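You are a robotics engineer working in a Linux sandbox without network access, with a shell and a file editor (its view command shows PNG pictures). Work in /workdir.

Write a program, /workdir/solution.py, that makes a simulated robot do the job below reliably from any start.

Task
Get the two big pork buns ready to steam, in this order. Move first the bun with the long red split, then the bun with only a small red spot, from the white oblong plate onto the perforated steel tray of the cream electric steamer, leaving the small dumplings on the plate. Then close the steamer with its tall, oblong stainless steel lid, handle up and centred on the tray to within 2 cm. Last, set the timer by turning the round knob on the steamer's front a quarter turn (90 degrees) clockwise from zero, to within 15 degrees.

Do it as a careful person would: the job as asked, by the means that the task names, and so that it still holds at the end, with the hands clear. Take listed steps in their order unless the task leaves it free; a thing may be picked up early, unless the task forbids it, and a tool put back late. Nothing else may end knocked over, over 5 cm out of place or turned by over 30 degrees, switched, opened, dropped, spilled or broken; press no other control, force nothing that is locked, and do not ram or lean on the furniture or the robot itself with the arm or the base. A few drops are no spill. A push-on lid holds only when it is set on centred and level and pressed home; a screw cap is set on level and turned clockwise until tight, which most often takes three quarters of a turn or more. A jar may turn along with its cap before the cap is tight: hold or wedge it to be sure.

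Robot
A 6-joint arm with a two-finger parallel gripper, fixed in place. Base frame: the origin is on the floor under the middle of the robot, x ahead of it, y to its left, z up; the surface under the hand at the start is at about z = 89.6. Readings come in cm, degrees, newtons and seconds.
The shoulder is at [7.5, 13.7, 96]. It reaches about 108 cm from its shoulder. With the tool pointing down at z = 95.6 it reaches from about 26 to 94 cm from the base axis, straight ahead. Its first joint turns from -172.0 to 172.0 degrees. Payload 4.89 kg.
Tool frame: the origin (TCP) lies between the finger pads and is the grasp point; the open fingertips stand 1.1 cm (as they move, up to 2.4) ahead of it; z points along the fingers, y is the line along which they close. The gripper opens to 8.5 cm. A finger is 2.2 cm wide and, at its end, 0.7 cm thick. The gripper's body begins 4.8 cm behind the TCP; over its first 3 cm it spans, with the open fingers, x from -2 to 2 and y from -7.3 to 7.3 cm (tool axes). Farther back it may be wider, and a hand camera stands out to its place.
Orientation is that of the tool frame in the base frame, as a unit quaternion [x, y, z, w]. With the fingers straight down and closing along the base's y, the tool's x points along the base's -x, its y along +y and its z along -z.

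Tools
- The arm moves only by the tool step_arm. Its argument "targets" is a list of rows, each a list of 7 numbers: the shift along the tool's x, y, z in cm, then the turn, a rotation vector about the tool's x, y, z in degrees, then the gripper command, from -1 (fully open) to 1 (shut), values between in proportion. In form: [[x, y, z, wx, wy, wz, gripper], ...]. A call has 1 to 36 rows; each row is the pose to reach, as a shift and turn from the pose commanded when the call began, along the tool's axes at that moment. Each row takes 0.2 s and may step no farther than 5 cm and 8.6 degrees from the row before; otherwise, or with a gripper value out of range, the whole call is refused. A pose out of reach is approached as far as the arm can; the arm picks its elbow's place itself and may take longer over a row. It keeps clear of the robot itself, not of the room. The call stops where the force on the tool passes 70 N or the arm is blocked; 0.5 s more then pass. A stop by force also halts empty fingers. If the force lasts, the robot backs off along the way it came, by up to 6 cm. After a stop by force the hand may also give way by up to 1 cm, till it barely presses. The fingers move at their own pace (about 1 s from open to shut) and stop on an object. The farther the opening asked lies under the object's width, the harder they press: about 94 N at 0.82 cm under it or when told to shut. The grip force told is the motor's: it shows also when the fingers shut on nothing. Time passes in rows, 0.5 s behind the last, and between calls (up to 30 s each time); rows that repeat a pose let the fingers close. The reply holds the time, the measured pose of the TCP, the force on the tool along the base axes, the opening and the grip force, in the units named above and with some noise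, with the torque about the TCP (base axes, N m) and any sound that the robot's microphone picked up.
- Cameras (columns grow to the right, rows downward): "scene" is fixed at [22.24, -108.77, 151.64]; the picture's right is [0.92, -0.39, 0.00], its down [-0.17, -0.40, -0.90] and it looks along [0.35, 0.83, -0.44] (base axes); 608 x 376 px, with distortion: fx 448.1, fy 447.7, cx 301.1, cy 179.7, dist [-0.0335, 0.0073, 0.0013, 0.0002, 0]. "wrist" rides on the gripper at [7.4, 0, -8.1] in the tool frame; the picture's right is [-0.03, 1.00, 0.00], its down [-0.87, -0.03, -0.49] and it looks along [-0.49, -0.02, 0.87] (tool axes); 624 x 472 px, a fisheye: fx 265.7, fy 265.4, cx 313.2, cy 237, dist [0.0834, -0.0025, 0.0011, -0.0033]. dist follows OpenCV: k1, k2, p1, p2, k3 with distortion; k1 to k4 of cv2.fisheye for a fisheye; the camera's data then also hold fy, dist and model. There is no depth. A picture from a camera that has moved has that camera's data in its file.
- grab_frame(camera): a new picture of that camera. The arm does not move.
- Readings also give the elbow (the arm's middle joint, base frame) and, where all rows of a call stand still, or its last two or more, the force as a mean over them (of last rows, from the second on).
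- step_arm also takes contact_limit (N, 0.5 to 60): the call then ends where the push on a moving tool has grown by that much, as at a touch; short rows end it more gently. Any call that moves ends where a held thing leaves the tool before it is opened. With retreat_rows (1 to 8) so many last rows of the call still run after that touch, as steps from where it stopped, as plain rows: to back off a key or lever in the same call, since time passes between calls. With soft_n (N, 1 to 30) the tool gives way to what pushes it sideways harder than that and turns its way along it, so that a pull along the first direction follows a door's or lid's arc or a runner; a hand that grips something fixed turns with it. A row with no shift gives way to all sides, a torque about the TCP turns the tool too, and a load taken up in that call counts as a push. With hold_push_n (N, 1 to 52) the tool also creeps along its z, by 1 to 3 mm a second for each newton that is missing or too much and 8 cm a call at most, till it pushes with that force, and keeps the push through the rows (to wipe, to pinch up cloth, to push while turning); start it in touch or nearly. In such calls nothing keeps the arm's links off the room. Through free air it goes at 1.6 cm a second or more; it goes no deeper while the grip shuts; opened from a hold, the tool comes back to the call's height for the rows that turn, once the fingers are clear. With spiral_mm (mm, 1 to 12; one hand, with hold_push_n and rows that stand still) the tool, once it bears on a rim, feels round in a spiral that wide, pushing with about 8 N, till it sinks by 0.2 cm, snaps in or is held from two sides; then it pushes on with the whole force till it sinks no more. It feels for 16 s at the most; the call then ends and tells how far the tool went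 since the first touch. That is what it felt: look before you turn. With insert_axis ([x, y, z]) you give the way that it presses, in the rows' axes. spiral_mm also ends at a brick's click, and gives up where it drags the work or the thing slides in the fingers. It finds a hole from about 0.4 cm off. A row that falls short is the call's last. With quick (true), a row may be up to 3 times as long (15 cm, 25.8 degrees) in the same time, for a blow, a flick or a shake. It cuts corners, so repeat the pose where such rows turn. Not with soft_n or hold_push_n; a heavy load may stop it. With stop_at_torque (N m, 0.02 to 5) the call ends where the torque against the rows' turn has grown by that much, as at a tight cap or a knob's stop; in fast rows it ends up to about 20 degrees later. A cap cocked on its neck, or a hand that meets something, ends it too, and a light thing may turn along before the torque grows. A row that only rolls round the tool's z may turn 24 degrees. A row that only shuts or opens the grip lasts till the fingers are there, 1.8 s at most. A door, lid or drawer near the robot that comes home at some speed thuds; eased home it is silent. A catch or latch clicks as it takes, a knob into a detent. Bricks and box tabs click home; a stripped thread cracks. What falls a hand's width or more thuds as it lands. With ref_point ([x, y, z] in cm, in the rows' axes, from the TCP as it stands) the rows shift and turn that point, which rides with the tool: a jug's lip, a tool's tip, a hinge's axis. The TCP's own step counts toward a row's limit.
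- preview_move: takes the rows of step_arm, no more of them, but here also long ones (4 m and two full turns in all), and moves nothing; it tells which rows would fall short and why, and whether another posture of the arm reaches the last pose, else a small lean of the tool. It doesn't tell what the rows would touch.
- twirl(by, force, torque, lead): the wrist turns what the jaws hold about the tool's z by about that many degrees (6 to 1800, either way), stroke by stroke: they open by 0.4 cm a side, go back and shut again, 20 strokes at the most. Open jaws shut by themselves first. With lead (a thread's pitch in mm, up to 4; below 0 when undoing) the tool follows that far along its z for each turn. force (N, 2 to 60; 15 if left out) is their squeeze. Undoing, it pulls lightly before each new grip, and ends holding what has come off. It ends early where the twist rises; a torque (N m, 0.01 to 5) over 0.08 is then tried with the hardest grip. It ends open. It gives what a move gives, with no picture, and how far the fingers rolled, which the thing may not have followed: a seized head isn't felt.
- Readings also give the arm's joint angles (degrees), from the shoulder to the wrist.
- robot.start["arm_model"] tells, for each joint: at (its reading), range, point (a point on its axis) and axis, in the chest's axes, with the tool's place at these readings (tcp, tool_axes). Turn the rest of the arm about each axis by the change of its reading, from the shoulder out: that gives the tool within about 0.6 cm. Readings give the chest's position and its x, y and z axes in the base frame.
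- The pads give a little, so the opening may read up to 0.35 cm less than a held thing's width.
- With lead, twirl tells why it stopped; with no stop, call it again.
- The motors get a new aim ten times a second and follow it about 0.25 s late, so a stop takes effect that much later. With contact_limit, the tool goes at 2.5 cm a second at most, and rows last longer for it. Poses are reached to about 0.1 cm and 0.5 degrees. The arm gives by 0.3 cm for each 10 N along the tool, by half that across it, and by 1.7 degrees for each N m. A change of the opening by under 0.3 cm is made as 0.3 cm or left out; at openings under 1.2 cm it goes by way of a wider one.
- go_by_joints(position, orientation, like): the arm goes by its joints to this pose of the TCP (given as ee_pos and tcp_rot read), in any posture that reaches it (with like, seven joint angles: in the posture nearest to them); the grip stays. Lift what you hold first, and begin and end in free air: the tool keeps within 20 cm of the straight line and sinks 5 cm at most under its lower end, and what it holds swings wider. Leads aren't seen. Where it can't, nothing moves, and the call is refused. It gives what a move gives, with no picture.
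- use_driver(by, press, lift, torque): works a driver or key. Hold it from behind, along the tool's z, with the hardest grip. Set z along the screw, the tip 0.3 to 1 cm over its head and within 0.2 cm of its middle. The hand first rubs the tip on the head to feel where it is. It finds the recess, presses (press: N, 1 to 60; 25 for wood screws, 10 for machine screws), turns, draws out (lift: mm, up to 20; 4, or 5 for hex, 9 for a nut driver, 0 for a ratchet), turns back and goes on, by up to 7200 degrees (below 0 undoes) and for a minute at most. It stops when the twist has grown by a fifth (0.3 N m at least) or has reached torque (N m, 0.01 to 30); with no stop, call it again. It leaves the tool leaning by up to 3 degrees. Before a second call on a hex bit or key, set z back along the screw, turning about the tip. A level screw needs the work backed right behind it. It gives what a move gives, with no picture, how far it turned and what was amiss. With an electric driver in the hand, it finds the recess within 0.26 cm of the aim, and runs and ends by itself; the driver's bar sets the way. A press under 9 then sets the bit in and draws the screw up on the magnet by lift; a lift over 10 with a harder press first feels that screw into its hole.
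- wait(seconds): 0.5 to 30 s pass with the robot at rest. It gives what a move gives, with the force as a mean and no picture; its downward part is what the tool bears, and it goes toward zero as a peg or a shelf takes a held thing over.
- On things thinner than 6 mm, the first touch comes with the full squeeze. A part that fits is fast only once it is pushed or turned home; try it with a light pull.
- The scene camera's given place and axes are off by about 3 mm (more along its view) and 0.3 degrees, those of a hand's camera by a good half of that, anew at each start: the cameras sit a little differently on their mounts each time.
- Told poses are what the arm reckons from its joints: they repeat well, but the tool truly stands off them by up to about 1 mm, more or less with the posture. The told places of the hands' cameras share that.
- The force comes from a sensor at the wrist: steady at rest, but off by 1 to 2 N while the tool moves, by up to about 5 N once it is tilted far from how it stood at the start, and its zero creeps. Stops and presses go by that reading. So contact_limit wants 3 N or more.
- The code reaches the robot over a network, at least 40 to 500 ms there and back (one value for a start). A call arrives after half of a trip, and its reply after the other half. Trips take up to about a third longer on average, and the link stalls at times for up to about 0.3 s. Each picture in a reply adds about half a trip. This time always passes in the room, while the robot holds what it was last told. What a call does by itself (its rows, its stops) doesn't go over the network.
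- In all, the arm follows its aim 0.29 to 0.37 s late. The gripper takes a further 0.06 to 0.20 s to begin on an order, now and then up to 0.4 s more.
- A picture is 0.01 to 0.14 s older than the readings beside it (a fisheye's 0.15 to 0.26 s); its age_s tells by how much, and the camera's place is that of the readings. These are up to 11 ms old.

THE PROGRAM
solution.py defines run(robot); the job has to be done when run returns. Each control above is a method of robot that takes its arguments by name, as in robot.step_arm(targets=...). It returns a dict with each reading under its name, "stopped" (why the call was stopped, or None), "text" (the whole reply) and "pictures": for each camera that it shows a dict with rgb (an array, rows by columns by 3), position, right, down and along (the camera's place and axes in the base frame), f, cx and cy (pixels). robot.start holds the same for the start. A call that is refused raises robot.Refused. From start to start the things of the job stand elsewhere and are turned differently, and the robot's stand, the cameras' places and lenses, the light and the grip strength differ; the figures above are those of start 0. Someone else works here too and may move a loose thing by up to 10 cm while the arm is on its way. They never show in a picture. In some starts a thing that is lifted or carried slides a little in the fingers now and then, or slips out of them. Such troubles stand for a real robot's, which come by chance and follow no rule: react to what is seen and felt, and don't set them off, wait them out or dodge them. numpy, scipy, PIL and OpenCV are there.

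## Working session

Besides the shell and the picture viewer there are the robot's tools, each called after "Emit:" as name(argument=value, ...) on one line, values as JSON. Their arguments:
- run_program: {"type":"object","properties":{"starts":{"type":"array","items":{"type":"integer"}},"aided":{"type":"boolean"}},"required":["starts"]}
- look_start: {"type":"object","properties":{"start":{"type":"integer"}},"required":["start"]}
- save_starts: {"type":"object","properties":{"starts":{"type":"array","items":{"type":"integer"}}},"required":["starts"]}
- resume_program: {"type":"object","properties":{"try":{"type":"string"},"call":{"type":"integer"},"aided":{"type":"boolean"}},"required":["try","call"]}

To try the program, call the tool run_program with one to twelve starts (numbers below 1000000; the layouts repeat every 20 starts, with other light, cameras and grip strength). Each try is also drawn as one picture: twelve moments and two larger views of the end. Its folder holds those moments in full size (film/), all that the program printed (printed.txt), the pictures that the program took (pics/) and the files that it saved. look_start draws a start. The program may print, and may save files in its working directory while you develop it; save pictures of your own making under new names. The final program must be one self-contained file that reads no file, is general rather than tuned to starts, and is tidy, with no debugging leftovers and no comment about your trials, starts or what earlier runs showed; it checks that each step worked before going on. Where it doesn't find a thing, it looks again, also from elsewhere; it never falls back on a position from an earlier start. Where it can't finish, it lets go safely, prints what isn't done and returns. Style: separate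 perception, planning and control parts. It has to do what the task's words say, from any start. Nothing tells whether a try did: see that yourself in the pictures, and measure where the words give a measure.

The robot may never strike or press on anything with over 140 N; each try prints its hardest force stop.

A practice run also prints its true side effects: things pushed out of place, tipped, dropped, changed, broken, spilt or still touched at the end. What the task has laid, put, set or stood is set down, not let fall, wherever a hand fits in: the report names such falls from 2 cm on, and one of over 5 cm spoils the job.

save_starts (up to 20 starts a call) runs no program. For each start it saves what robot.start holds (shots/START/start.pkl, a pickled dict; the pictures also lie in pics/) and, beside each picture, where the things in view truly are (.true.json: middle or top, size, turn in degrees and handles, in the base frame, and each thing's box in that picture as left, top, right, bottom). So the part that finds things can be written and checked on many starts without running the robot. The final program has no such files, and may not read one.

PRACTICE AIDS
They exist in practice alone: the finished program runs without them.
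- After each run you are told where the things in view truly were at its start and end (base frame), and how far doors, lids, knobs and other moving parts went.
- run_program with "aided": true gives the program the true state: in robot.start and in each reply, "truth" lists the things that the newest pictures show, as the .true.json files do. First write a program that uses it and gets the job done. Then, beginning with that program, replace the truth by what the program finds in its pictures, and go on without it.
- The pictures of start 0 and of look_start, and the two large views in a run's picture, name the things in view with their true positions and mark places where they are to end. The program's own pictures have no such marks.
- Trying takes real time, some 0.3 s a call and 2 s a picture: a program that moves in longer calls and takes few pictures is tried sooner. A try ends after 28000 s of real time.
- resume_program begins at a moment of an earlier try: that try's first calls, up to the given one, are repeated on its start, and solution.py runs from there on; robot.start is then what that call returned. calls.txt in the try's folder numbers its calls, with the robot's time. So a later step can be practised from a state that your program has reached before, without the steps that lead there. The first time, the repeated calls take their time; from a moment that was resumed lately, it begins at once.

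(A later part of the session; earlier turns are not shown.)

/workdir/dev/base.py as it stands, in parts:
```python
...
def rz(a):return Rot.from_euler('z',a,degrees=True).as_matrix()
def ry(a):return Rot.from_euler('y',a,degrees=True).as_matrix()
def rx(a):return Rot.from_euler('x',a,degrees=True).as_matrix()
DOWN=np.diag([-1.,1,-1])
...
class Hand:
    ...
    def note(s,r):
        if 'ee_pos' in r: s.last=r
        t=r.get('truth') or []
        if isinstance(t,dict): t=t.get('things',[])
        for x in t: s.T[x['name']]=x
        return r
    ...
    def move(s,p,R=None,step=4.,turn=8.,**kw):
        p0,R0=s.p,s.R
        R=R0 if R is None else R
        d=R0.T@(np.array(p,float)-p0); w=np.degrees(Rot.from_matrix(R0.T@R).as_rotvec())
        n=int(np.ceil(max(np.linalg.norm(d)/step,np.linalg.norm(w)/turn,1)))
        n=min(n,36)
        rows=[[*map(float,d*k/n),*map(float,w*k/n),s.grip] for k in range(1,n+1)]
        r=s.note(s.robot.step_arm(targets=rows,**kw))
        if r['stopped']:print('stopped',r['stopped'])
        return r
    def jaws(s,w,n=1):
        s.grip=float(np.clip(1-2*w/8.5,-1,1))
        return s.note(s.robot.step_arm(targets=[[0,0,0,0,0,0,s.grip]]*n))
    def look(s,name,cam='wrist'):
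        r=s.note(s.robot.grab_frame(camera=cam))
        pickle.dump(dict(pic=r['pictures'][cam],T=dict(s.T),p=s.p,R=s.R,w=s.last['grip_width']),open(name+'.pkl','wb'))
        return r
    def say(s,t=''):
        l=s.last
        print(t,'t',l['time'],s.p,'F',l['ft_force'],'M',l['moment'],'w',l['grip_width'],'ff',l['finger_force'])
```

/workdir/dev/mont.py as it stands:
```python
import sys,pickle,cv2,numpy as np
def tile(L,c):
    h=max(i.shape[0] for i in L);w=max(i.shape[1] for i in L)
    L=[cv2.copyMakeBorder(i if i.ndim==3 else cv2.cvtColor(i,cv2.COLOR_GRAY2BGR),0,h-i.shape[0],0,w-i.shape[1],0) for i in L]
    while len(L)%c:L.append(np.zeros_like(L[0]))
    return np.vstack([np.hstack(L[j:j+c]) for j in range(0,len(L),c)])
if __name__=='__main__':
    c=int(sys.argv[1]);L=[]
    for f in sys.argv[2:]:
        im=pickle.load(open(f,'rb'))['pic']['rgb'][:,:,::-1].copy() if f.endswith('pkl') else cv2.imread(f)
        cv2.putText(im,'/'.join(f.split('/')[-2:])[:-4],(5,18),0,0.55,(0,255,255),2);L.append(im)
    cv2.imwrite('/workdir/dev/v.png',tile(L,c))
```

View /workdir/dev/v.png

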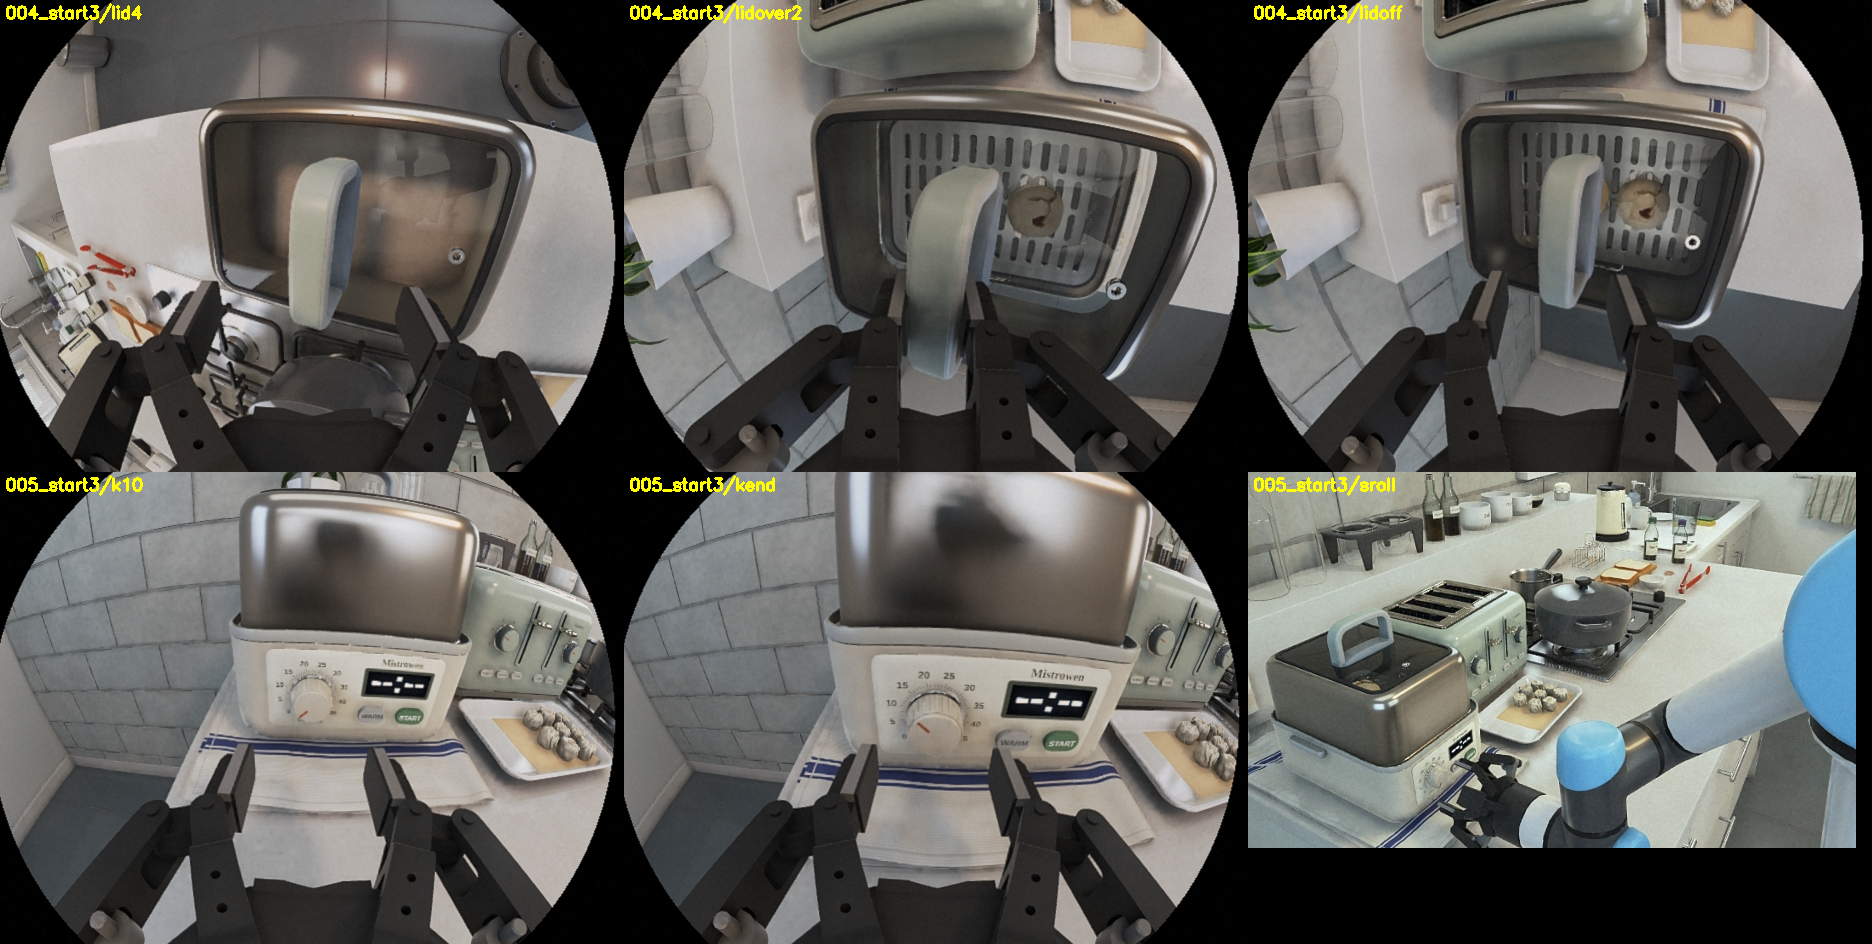

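```bash
cd /workdir; grep "bun'" runs/003_start3/printed.txt | python3 -c "
import sys,numpy as np
for l in sys.stdin:
    d=eval(l);c=np.array(d['corners']);print(d['name'][:5],np.linalg.norm(c[0]-c[2]).round(1),np.linalg.norm(c[1]-c[3]).round(1),end='; ')"
python3 - <<'E'
s=open('dev/base.py').read()
s=s.replace("""        n=min(n,36)
        rows=[[*map(float,d*k/n),*map(float,w*k/n),s.grip] for k in range(1,n+1)]
""","""        n=min(n,33)
        sp=np.r_[.5,np.ones(n-1),.5,0] if n>2 else np.r_[np.ones(n),0]
        rows=[[*map(float,d*k),*map(float,w*k),s.grip] for k in np.cumsum(sp)/sp.sum()]
""").replace("print('stopped',r['stopped'])","print(r['stopped'][:70])")
open('dev/base.py','w').write(s)
E
cat dev/base.py - > solution.py <<'E'
def S(t):return {k:v for k,v in t.items() if k in('centre','yaw','tilt','now')}
def run(robot):
    import io,contextlib
    with open('log.txt','w') as f, contextlib.redirect_stdout(f): job(robot)
def job(robot):
    h=Hand(robot);T=h.T
    h.move([62,-25,128],DOWN);h.look('over')
    def tray():
        k=T['steamer timer knob']; t=T['steaming tray']; t=np.array(t['top']) if 'top' in t else np.array(t['centre'])-[0,0,.05]
        d=t-k['centre'];return t,rz(np.degrees(np.arctan2(d[1],d[0]))+12.7)
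    t,Z=tray()
    G=ry(-20)@rz(90)@DOWN
    h.move(t+Z@[-4,0,18],Z@ry(-17)@DOWN);h.look('tray1')
    h.move(t+Z@[-2,4,15],Z@G);h.look('tray2')
    h.move(t+Z@[-4,0,15],Z@ry(-20)@DOWN)
    h.move(t+Z@[-2,-4,15],Z@ry(-20)@rz(-70)@DOWN);h.look('tray3')
    for name,tilt,w0,w1,off in (('split pork bun',0,7.2,4.4,2),('round pork bun',12,6.6,3.9,-5)):
      for att in range(3):
        n=name[:5]+'_%d_'%att
        b=np.array(T[name]['centre']);R=Z@ry(-tilt)@DOWN
        h.move([b[0]-4,b[1]+5,114],Z@DOWN);h.look(n+'high')
        b=np.array(T[name]['centre'])
        h.move(b-14*R[:,2]+Z@[0,-3,0],R);h.look(n+'mid')
        for i in range(3):
            b=np.array(T[name]['centre'])
            h.move(b-5.5*R[:,2],R);h.look(n+'low%d'%i)
            if np.linalg.norm(b-T[name]['centre'])<.5:break
            print('MOVED',b,T[name]['centre'])
        b=np.array(T[name]['centre'])
        h.jaws(w0)
        h.move(b+[0,0,1.2],R,step=1,contact_limit=5);h.say('down')
        h.jaws(w1);h.say('grip')
        h.move(h.p-4*R[:,2],step=1);h.say('up');h.look(n+'up');print(S(T[name]))
        if np.linalg.norm(h.p-T[name]['centre'])>3.5:
            print('LOST');h.jaws(8.5);h.move([*h.p[:2],114]);continue
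        t,Z=tray()
        h.move([b[0]-3,b[1],t[2]+7],R,step=2);h.say('top');h.look(n+'top')
        R=Z@ry(-12)@DOWN
        h.move(t+Z@[-9,0,7],R,step=2);h.look(n+'front')
        t,Z=tray();g=t+Z@[off,0,2.75]
        h.move(g+[0,0,2],R,step=2);h.look(n+'hover');print(S(T[name]));h.say()
        if np.linalg.norm(h.p-T[name]['centre'])>3.5:
            print('LOST');h.jaws(8.5);h.move([h.p[0]-4,h.p[1],114]);continue
        h.move(g,R,step=.3,contact_limit=3);h.say('placed')
        h.jaws(w0+.3)
        h.move(h.p+[-1,0,6]);h.grip=-1.
        h.move(t+Z@[-4,0,18],Z@ry(-17)@DOWN);h.look(n+'done');print(S(T[name]))
        break
    N='stainless steel steamer lid'
    for att in range(3):
        n='lid_%d_'%att
        h.move([55,-40,130],DOWN);h.look(n+'over')
        L=T[N]; l=np.array(L['handles'][0]); ly=(L['yaw']+90)%180-90
        h.move(l+rz(ly)@[5,0,14],rz(ly)@DOWN);h.look(n+'above')
        for i in range(3):
            L=T[N]; l=np.array(L['handles'][0]); ly=(L['yaw']+90)%180-90
            R=rz(ly-90)@G
            h.move(l-4*R[:,2],R);h.look(n+'near%d'%i)
            if np.linalg.norm(l-T[N]['handles'][0])<.5:break
            print('MOVED',l,T[N]['handles'][0])
        h.jaws(6)
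        h.move(l,R,step=1,contact_limit=6);h.say('at handle')
        h.jaws(0,2);h.say('shut');h.look(n+'grip')
        h.move(h.p+[0,0,2],R,step=1);h.say('lift');h.look(n+'up');print(S(T[N]))
        top=t[2]+16.8-1+7
        h.move([*h.p[:2],top],R,step=2);h.say('lift')
        if h.last['grip_width']<1 or h.last['stopped']:
            print('LOST',h.last['text']);h.jaws(8.5);h.move([*h.p[:2],top]);continue
        R=Z@G
        h.move([*(t+Z@[-28,0,0])[:2],top],R,step=2.5,turn=4);h.say('front');h.look(n+'front');print(S(T[N]))
        t,Z=tray();R=Z@G
        h.move([*(t+Z@[-5,0,0])[:2],top],R,step=2);h.say('over')
        h.move([*t[:2],top-3.5],R,step=1);h.say('over');h.look(n+'hover');print(S(T[N]))
        if h.last['grip_width']<1:
            print('LOST');h.jaws(8.5);continue
        e=t-(2*np.array(T[N]['centre'])-T[N]['handles'][0]);e[2]=0
        h.move(h.p+np.clip(e,-3,3),R)
        h.move(h.p+[0,0,-5],R,step=.3,contact_limit=10);h.say('seated');h.look(n+'seat');print(S(T[N]),t)
        h.jaws(7,2);h.move(h.p-6*R[:,2],R);h.look(n+'off');print(S(T[N]))
        break
    h.grip=-.3
    h.move(t+Z@[-30,0,24],Z@DOWN)
    N='steamer timer knob'
    kn=np.array(T[N]['centre'])
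    R=Z@ry(-80)@rz(180)@DOWN
    p=kn+Z@[-14,0,14]
    j=list(h.last['joint angles'])
    r=h.note(robot.go_by_joints(position=list(map(float,p)),orientation=list(map(float,Rot.from_matrix(R).as_quat())),like=[j[0],0,0,120,20,-90,0]));print(r['joint angles'])
    h.look('k14')
    h.move(kn+Z@[-9,-5,1],R);h.look('k9')
    t,Z=tray();kn=np.array(T[N]['centre'])
    def pose(a,d):
        Q=Z@rx(a);return kn+Q@[-d,0,0.15],Q@ry(-80)@rz(180)@DOWN
    h.move(*pose(0,5));h.look('k5')
    h.move(*pose(-45,5),contact_limit=5);h.say('rolled');h.look('kroll')
    h.move(*pose(-45,1.7),step=.5,contact_limit=5);h.say('in')
    h.jaws(2.7);h.say()
    for a in (-15,15,45):
        h.move(*pose(a,1.7),turn=5);h.say('a%d'%a)
    h.jaws(5.5);h.move(*pose(45,5));h.look('kroll2');h.move(*pose(0,7));h.look('kend');print(S(T[N]))
E
```

```text
split 5.9 6.4; split 5.8 6.0; split 5.9 6.1; split 6.0 6.0; round 6.0 5.9; round 5.9 5.6; round 5.9 5.6; round 5.8 5.8; 
```

Emit:
run_program(starts=[10,19,5,2,11,17], aided=true)

```text
start 10: the program ran to its end; ended at 164 s after 96 calls; force stops 0; side effects: none; picture: runs/006_start10/film.png
truly, at the start (base frame, cm): split pork bun middle [77.5, -20.0, 91.5]; steaming tray top [91.0, 4.6, 101.9], turned 96.0 degrees; round pork bun middle [83.4, -19.5, 91.3]; stainless steel steamer lid middle [53.1, -41.4, 97.8], turned 6.0 degrees; steamer timer knob middle [74.8, 6.6, 96.5], turned to 0.0 degrees (shut 0.0, open 270.0)
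truly, at the end (base frame, cm): stainless steel steamer lid middle [91.0, 4.8, 109.5], turned 95.0 degrees; steamer timer knob middle [74.7, 6.6, 96.5], turned to 90.5 degrees (shut 0.0, open 270.0); keep-warm button middle [76.0, 1.4, 94.7], slid to -0.0 (shut 0.0, open 0.2); start button middle [76.4, -2.0, 94.7], slid to -0.0 (shut 0.0, open 0.2); food steamer middle [90.8, 4.6, 95.4], turned -84.0 degrees; top left unit drawer middle [67.3, -9.9, 76.2], slid to 0.0 (shut 0.0, open 47.5); blue-striped tea towel middle [93.6, 5.4, 89.3], its own corners [[68.2, 17.0, 89.2], [68.4, 16.5, 89.4], [116.1, 22.0, 89.3], [115.9, 22.2, 89.2]], 51% lying open; left reheat button middle [90.4, -17.5, 94.4], slid to -0.0 (shut 0.0, open 0.2); left browning dial middle [89.9, -18.6, 100.0], turned to 48.0 degrees (shut 0.0, open 240.0); oblong dumpling plate middle [81.4, -24.3, 90.3], turned -82.0 degrees; shumai dumpling middle [80.6, -24.9, 90.9]; left frozen button middle [90.9, -20.7, 94.4], slid to -0.0 (shut 0.0, open 0.2); shumai dumpling middle [78.5, -27.3, 90.9]; shumai dumpling middle [84.4, -24.9, 90.7]; baking paper middle [81.4, -26.6, 89.8], its own corners [[75.0, -19.7, 90.0], [77.3, -35.1, 90.3], [87.8, -33.5, 90.1], [85.4, -18.1, 89.8]], 100% lying open; shumai dumpling middle [81.7, -28.2, 91.0]
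truly, parts that move: steamer timer knob turns from 0 (shut) to 270 (open) degrees: 0 at the start, 0 to 90.5 on the way, 90.5 at the end; left browning dial turns from 0 (shut) to 240 (open) degrees: 48 at the start, 48 to 48 on the way, 48 at the end; right browning dial turns from 0 (shut) to 240 (open) degrees: 48 at the start, 48 to 48 on the way, 48 at the end; start button slides from 0 (shut) to 2 (open) mm: -0 at the start, -0 to -0 on the way, -0 at the end; keep-warm button slides from 0 (shut) to 2 (open) mm: -0 at the start, -0 to -0 on the way, -0 at the end; left reheat button slides from 0 (shut) to 2 (open) mm: -0 at the start, -0 to -0 on the way, -0 at the end; left toaster lever slides from 0 (shut) to 64 (open) mm: -0 at the start, -0 to -0 on the way, -0 at the end; left frozen button slides from 0 (shut) to 2 (open) mm: -0 at the start, -0 to -0 on the way, -0 at the end

start 19: the program ran to its end; ended at 170 s after 96 calls; force stops 0; side effects: none; picture: runs/006_start19/film.png
truly, at the start (base frame, cm): split pork bun middle [74.7, -25.1, 93.0]; steaming tray top [90.2, -1.8, 103.5], turned 91.0 degrees; round pork bun middle [80.5, -25.1, 92.9]; stainless steel steamer lid middle [49.3, -26.4, 99.3], turned -5.0 degrees; steamer timer knob middle [74.2, 1.6, 98.1], turned to 0.0 degrees (shut 0.0, open 270.0)
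truly, at the end (base frame, cm): stainless steel steamer lid middle [90.4, -1.7, 111.0], turned 91.0 degrees; steamer timer knob middle [74.2, 1.6, 98.0], turned to 89.8 degrees (shut 0.0, open 270.0); keep-warm button middle [75.1, -3.7, 96.2], slid to -0.0 (shut 0.0, open 0.2); start button middle [75.1, -7.1, 96.2], slid to -0.0 (shut 0.0, open 0.2); food steamer middle [90.1, -1.8, 97.0], turned -89.0 degrees; blue-striped tea towel middle [92.9, -1.2, 90.8], its own corners [[68.5, 12.5, 90.8], [68.7, 11.9, 91.0], [116.7, 13.4, 90.9], [116.6, 13.7, 90.8]], 51% lying open; left reheat button middle [87.7, -23.7, 95.9], slid to -0.0 (shut 0.0, open 0.2); left browning dial middle [87.2, -24.8, 101.5], turned to 48.0 degrees (shut 0.0, open 240.0); oblong dumpling plate middle [78.1, -29.7, 91.8], turned -87.0 degrees; shumai dumpling middle [77.4, -30.3, 92.4]; left frozen button middle [87.9, -26.9, 95.9], slid to -0.0 (shut 0.0, open 0.2); shumai dumpling middle [75.0, -32.4, 92.4]; shumai dumpling middle [81.2, -30.6, 92.3]; baking paper middle [78.0, -32.0, 91.4], its own corners [[72.2, -24.6, 91.6], [73.2, -40.0, 91.9], [83.8, -39.4, 91.6], [82.7, -23.9, 91.3]], 100% lying open; shumai dumpling middle [78.2, -33.6, 92.5]; left stop button middle [88.2, -30.1, 95.9], slid to -0.0 (shut 0.0, open 0.2)
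truly, parts that move: steamer timer knob turns from 0 (shut) to 270 (open) degrees: 0 at the start, 0 to 90.1 on the way, 89.8 at the end; left browning dial turns from 0 (shut) to 240 (open) degrees: 48 at the start, 48 to 48 on the way, 48 at the end; start button slides from 0 (shut) to 2 (open) mm: -0 at the start, -0 to -0 on the way, -0 at the end; keep-warm button slides from 0 (shut) to 2 (open) mm: -0 at the start, -0 to -0 on the way, -0 at the end; right browning dial turns from 0 (shut) to 240 (open) degrees: 48 at the start, 48 to 48 on the way, 48 at the end; left reheat button slides from 0 (shut) to 2 (open) mm: -0 at the start, -0 to -0 on the way, -0 at the end; left toaster lever slides from 0 (shut) to 64 (open) mm: -0 at the start, -0 to -0 on the way, -0 at the end; left frozen button slides from 0 (shut) to 2 (open) mm: -0 at the start, -0 to -0 on the way, -0 at the end

start 5: the program ran to its end; ended at 156 s after 96 calls; force stops 0; side effects: none; picture: runs/006_start5/film.png
truly, at the start (base frame, cm): split pork bun middle [76.5, -25.2, 91.5]; steaming tray top [89.8, -0.6, 102.0], turned 96.0 degrees; round pork bun middle [82.3, -24.7, 91.4]; stainless steel steamer lid middle [56.5, -29.8, 97.8], turned 6.0 degrees; steamer timer knob middle [73.6, 1.3, 96.6], turned to 0.0 degrees (shut 0.0, open 270.0)
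truly, at the end (base frame, cm): stainless steel steamer lid middle [90.0, -0.5, 109.5], turned 96.0 degrees; steamer timer knob middle [73.6, 1.3, 96.5], turned to 90.4 degrees (shut 0.0, open 270.0); keep-warm button middle [74.9, -3.8, 94.7], slid to -0.0 (shut 0.0, open 0.2); start button middle [75.3, -7.3, 94.7], slid to -0.0 (shut 0.0, open 0.2); food steamer middle [89.7, -0.6, 95.5], turned -84.0 degrees; top left unit drawer middle [66.2, -15.2, 76.2], slid to 0.0 (shut 0.0, open 47.5); blue-striped tea towel middle [92.5, 0.3, 89.3], its own corners [[66.9, 11.7, 89.3], [67.2, 11.1, 89.5], [114.8, 16.9, 89.4], [114.6, 17.2, 89.3]], 51% lying open; left reheat button middle [89.3, -22.7, 94.4], slid to -0.0 (shut 0.0, open 0.2); left browning dial middle [88.9, -23.8, 100.0], turned to 48.0 degrees (shut 0.0, open 240.0); oblong dumpling plate middle [80.4, -29.6, 90.4], turned -81.0 degrees; shumai dumpling middle [79.6, -30.1, 91.0]; left frozen button middle [89.9, -25.9, 94.4], slid to -0.0 (shut 0.0, open 0.2); shumai dumpling middle [77.5, -32.5, 91.0]; shumai dumpling middle [83.5, -30.1, 90.8]; baking paper middle [80.4, -31.8, 89.9], its own corners [[74.0, -24.9, 90.0], [76.4, -40.3, 90.4], [86.8, -38.7, 90.2], [84.5, -23.3, 89.9]], 100% lying open; shumai dumpling middle [80.7, -33.4, 91.1]
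truly, parts that move: steamer timer knob turns from 0 (shut) to 270 (open) degrees: 0 at the start, 0 to 90.4 on the way, 90.4 at the end; left browning dial turns from 0 (shut) to 240 (open) degrees: 48 at the start, 48 to 48 on the way, 48 at the end; start button slides from 0 (shut) to 2 (open) mm: -0 at the start, -0 to -0 on the way, -0 at the end; keep-warm button slides from 0 (shut) to 2 (open) mm: -0 at the start, -0 to -0 on the way, -0 at the end; left reheat button slides from 0 (shut) to 2 (open) mm: -0 at the start, -0 to -0 on the way, -0 at the end; left toaster lever slides from 0 (shut) to 64 (open) mm: -0 at the start, -0 to -0 on the way, -0 at the end; left frozen button slides from 0 (shut) to 2 (open) mm: -0 at the start, -0 to -0 on the way, -0 at the end; left stop button slides from 0 (shut) to 2 (open) mm: -0 at the start, -0 to -0 on the way, -0 at the end

start 2: the program ran to its end; ended at 140 s after 96 calls; force stops 0; side effects: none; picture: runs/006_start2/film.png
truly, at the start (base frame, cm): split pork bun middle [73.2, -34.2, 91.7]; steaming tray top [90.5, -12.3, 102.1], turned 86.0 degrees; round pork bun middle [79.0, -34.7, 91.5]; stainless steel steamer lid middle [49.3, -66.1, 98.0], turned -5.0 degrees; steamer timer knob middle [74.9, -7.6, 96.7], turned to 0.0 degrees (shut 0.0, open 270.0)
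truly, at the end (base frame, cm): stainless steel steamer lid middle [90.7, -12.4, 109.7], turned 86.0 degrees; steamer timer knob middle [74.9, -7.6, 96.7], turned to 90.1 degrees (shut 0.0, open 270.0); keep-warm button middle [75.3, -12.9, 94.9], slid to -0.0 (shut 0.0, open 0.2); start button middle [75.1, -16.4, 94.9], slid to -0.0 (shut 0.0, open 0.2); food steamer middle [90.4, -12.3, 95.6], turned -94.0 degrees; blue-striped tea towel middle [93.4, -11.9, 89.5], its own corners [[70.2, 3.7, 89.4], [70.4, 3.1, 89.6], [118.2, 0.7, 89.5], [118.1, 1.0, 89.4]], 51% lying open; left reheat button middle [86.3, -34.0, 94.5], slid to -0.0 (shut 0.0, open 0.2); left browning dial middle [85.7, -34.9, 100.1], turned to 48.0 degrees (shut 0.0, open 240.0); oblong dumpling plate middle [76.3, -39.2, 90.5], turned -91.0 degrees; shumai dumpling middle [75.4, -39.6, 91.1]; left frozen button middle [86.2, -37.2, 94.5], slid to -0.0 (shut 0.0, open 0.2); shumai dumpling middle [72.9, -41.6, 91.1]; shumai dumpling middle [79.3, -40.3, 91.0]; baking paper middle [75.9, -41.4, 90.0], its own corners [[70.7, -33.5, 90.2], [70.5, -49.1, 90.4], [81.1, -49.2, 89.9], [81.3, -33.7, 90.0]], 100% lying open; shumai dumpling middle [76.0, -43.0, 91.2]; left stop button middle [86.2, -40.4, 94.5], slid to -0.0 (shut 0.0, open 0.2)
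truly, parts that move: steamer timer knob turns from 0 (shut) to 270 (open) degrees: 0 at the start, 0 to 90.1 on the way, 90.1 at the end; start button slides from 0 (shut) to 2 (open) mm: -0 at the start, -0 to -0 on the way, -0 at the end; keep-warm button slides from 0 (shut) to 2 (open) mm: -0 at the start, -0 to -0 on the way, -0 at the end; left browning dial turns from 0 (shut) to 240 (open) degrees: 48 at the start, 48 to 48 on the way, 48 at the end; left reheat button slides from 0 (shut) to 2 (open) mm: -0 at the start, -0 to -0 on the way, -0 at the end; left frozen button slides from 0 (shut) to 2 (open) mm: -0 at the start, -0 to -0 on the way, -0 at the end; left toaster lever slides from 0 (shut) to 64 (open) mm: -0 at the start, -0 to -0 on the way, -0 at the end; left stop button slides from 0 (shut) to 2 (open) mm: -0 at the start, -0 to -0 on the way, -0 at the end

start 11: the program ran to its end; ended at 152 s after 96 calls; force stops 0; side effects: none; picture: runs/006_start11/film.png
truly, at the start (base frame, cm): split pork bun middle [73.2, -20.1, 92.9]; steaming tray top [87.4, 4.0, 103.4], turned 94.0 degrees; round pork bun middle [79.0, -19.8, 92.8]; stainless steel steamer lid middle [52.9, -46.8, 99.2], turned -1.0 degrees; steamer timer knob middle [71.3, 6.5, 98.0], turned to 0.0 degrees (shut 0.0, open 270.0)
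truly, at the end (base frame, cm): stainless steel steamer lid middle [87.6, 4.0, 110.9], turned 94.0 degrees; steamer timer knob middle [71.2, 6.6, 97.9], turned to 90.1 degrees (shut 0.0, open 270.0); keep-warm button middle [72.4, 1.4, 96.1], slid to -0.0 (shut 0.0, open 0.2); start button middle [72.6, -2.1, 96.1], slid to -0.0 (shut 0.0, open 0.2); food steamer middle [87.3, 4.0, 96.9], turned -86.0 degrees; blue-striped tea towel middle [90.1, 4.8, 90.8], its own corners [[65.0, 17.2, 90.7], [65.2, 16.6, 90.9], [113.1, 20.6, 90.8], [112.9, 20.8, 90.7]], 51% lying open; left reheat button middle [86.0, -18.1, 95.8], slid to -0.0 (shut 0.0, open 0.2); left browning dial middle [85.6, -19.1, 101.4], turned to 48.0 degrees (shut 0.0, open 240.0); oblong dumpling plate middle [76.8, -24.6, 91.8], turned -83.0 degrees; shumai dumpling middle [76.1, -25.1, 92.4]; left frozen button middle [86.4, -21.2, 95.8], slid to -0.0 (shut 0.0, open 0.2); shumai dumpling middle [73.9, -27.4, 92.4]; shumai dumpling middle [80.0, -25.3, 92.2]; baking paper middle [76.8, -26.9, 91.3], its own corners [[70.6, -19.8, 91.5], [72.5, -35.1, 91.8], [82.9, -34.0, 91.5], [81.2, -18.5, 91.3]], 100% lying open; shumai dumpling middle [77.1, -28.4, 92.5]; left stop button middle [86.8, -24.4, 95.8], slid to -0.0 (shut 0.0, open 0.2)
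truly, parts that move: steamer timer knob turns from 0 (shut) to 270 (open) degrees: 0 at the start, 0 to 90.1 on the way, 90.1 at the end; left browning dial turns from 0 (shut) to 240 (open) degrees: 48 at the start, 48 to 48 on the way, 48 at the end; right browning dial turns from 0 (shut) to 240 (open) degrees: 48 at the start, 48 to 48 on the way, 48 at the end; keep-warm button slides from 0 (shut) to 2 (open) mm: -0 at the start, -0 to -0 on the way, -0 at the end; start button slides from 0 (shut) to 2 (open) mm: -0 at the start, -0 to -0 on the way, -0 at the end; left reheat button slides from 0 (shut) to 2 (open) mm: -0 at the start, -0 to -0 on the way, -0 at the end; left toaster lever slides from 0 (shut) to 64 (open) mm: -0 at the start, -0 to -0 on the way, -0 at the end; left frozen button slides from 0 (shut) to 2 (open) mm: -0 at the start, -0 to -0 on the way, -0 at the end

start 17: the program ran to its end; ended at 145 s after 96 calls; force stops 0; side effects: none; picture: runs/006_start17/film.png
truly, at the start (base frame, cm): split pork bun middle [71.8, -26.7, 92.2]; steaming tray top [88.0, -3.9, 102.7], turned 89.0 degrees; round pork bun middle [77.6, -26.9, 92.1]; stainless steel steamer lid middle [46.5, -28.4, 98.5], turned -1.0 degrees; steamer timer knob middle [72.2, 0.0, 97.3], turned to 0.0 degrees (shut 0.0, open 270.0)
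truly, at the end (base frame, cm): stainless steel steamer lid middle [88.2, -3.8, 110.2], turned 89.0 degrees; steamer timer knob middle [72.2, 0.1, 97.2], turned to 90.1 degrees (shut 0.0, open 270.0); keep-warm button middle [72.9, -5.2, 95.4], slid to -0.0 (shut 0.0, open 0.2); start button middle [72.8, -8.7, 95.4], slid to -0.0 (shut 0.0, open 0.2); food steamer middle [88.0, -4.0, 96.2], turned -92.0 degrees; top left unit drawer middle [62.8, -15.5, 76.9], slid to 0.0 (shut 0.0, open 47.5); blue-striped tea towel middle [90.8, -3.4, 90.1], its own corners [[66.9, 11.2, 90.0], [67.2, 10.5, 90.2], [115.0, 10.3, 90.1], [114.9, 10.5, 90.0]], 51% lying open; left reheat button middle [84.8, -25.8, 95.1], slid to -0.0 (shut 0.0, open 0.2); left browning dial middle [84.2, -26.8, 100.7], turned to 48.0 degrees (shut 0.0, open 240.0); oblong dumpling plate middle [75.0, -31.5, 91.0], turned -89.0 degrees; shumai dumpling middle [74.2, -32.0, 91.7]; left frozen button middle [84.9, -29.0, 95.1], slid to -0.0 (shut 0.0, open 0.2); shumai dumpling middle [71.8, -34.1, 91.7]; shumai dumpling middle [78.1, -32.4, 91.5]; baking paper middle [74.8, -33.7, 90.6], its own corners [[69.3, -26.1, 90.8], [69.7, -41.7, 90.7], [80.3, -41.4, 90.7], [79.8, -25.8, 90.6]], 100% lying open; shumai dumpling middle [74.9, -35.3, 91.8]
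truly, parts that move: steamer timer knob turns from 0 (shut) to 270 (open) degrees: 0 at the start, 0 to 90.1 on the way, 90.1 at the end; left browning dial turns from 0 (shut) to 240 (open) degrees: 48 at the start, 48 to 48 on the way, 48 at the end; start button slides from 0 (shut) to 2 (open) mm: -0 at the start, -0 to -0 on the way, -0 at the end; keep-warm button slides from 0 (shut) to 2 (open) mm: -0 at the start, -0 to -0 on the way, -0 at the end; right browning dial turns from 0 (shut) to 240 (open) degrees: 48 at the start, 48 to 48 on the way, 48 at the end; left reheat button slides from 0 (shut) to 2 (open) mm: -0 at the start, -0 to -0 on the way, -0 at the end; left frozen button slides from 0 (shut) to 2 (open) mm: -0 at the start, -0 to -0 on the way, -0 at the end; left toaster lever slides from 0 (shut) to 64 (open) mm: -0 at the start, -0 to -0 on the way, -0 at the end
```

```bash
cd /workdir; cp solution.py dev/aided.py; grep -E "MOVED|LOST" runs/006*/log.txt; grep -hE "^(seated|a45|down)" runs/006_start{10,19,5}/log.txt | cut -c1-120;  for s in 10 19 5 2 11 17; do grep -oE "'tilt': [0-9]+" runs/006_start$s/log.txt | tr -d "'tilt:\n"; grep -E "^(shut|up|top)" runs/006_start$s/log.txt | grep -oE "ff .*" | tr '\n' ' '; echo; done; cd runs; python3 ../dev/mont.py 3 006_start{11,17,10}/split_0_mid.pkl 006_start{11,17,5}/lid_0_above.pkl; python3 -c "
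import cv2;a=cv2.imread('../dev/v.png');cv2.imwrite('../dev/v.png',cv2.resize(a,None,fx=.75,fy=.75,interpolation=cv2.INTER_AREA))"
```

```text
down t 30.5 [ 77.52 -20.02  92.75] F [0.4, -0.3, 0.1] M [0.03, 0.05, 0.0] w 7.24 ff 0.0
down t 63.8 [ 83.38 -19.48  92.52] F [-0.2, 1.0, 1.2] M [-0.13, -0.03, 0.0] w 6.65 ff 0.0
seated t 125.0 [ 91.05   4.75 117.69] F [-1.8, 1.7, -14.5] M [-0.21, -0.56, -0.06] w 2.24 ff 86.1
a45 t 157.8 [73.    6.32 96.52] F [0.5, 2.9, -0.7] M [-0.12, -0.16, -0.3] w 3.08 ff 49.9
down t 30.8 [ 74.67 -25.07  94.2 ] F [-0.4, 0.4, 0.4] M [-0.05, -0.07, 0.02] w 7.23 ff 0.0
down t 66.5 [ 80.5  -25.11  94.13] F [-0.9, 0.7, -0.2] M [-0.1, -0.14, 0.0] w 6.63 ff 0.0
seated t 129.8 [ 90.44  -1.6  119.2 ] F [-1.2, 1.6, -9.0] M [-0.26, -0.46, -0.1] w 2.24 ff 37.5
a45 t 163.1 [72.48  1.43 98.05] F [-1.7, 5.6, -4.1] M [0.05, -0.57, 0.13] w 3.07 ff 19.0
down t 28.4 [ 76.46 -25.2   92.67] F [0.5, -0.4, 0.2] M [0.04, 0.07, 0.0] w 7.25 ff 0.1
down t 63.2 [ 82.28 -24.62  92.68] F [-0.2, -1.0, 0.4] M [0.17, -0.04, 0.06] w 6.65 ff 0.0
seated t 120.5 [ 89.99  -0.47 117.8 ] F [-1.2, -1.2, -8.3] M [0.21, -0.46, 0.05] w 2.23 ff 92.3
a45 t 150.5 [71.91  1.01 96.66] F [-8.8, -2.0, 2.2] M [0.21, -0.29, 0.16] w 3.07 ff 45.6
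 1 0 1 0 0ff 1.4 ff 1.4 ff 0.6 ff 1.4 ff 85.2 
 1 1 0 0 0ff 1.3 ff 0.9 ff 1.3 ff 1.4 ff 38.1 
 1 1 1 0 0ff 1.0 ff 1.3 ff 1.1 ff 1.2 ff 93.2 
 1 5 6 4 0ff 1.2 ff 1.7 ff 1.1 ff 1.1 ff 31.6 
 0 0 0 0 0ff 1.1 ff 1.8 ff 0.9 ff 0.9 ff 46.7 
 0 0 0 0 0ff 1.3 ff 1.1 ff 1.2 ff 0.9 ff 74.0 
```

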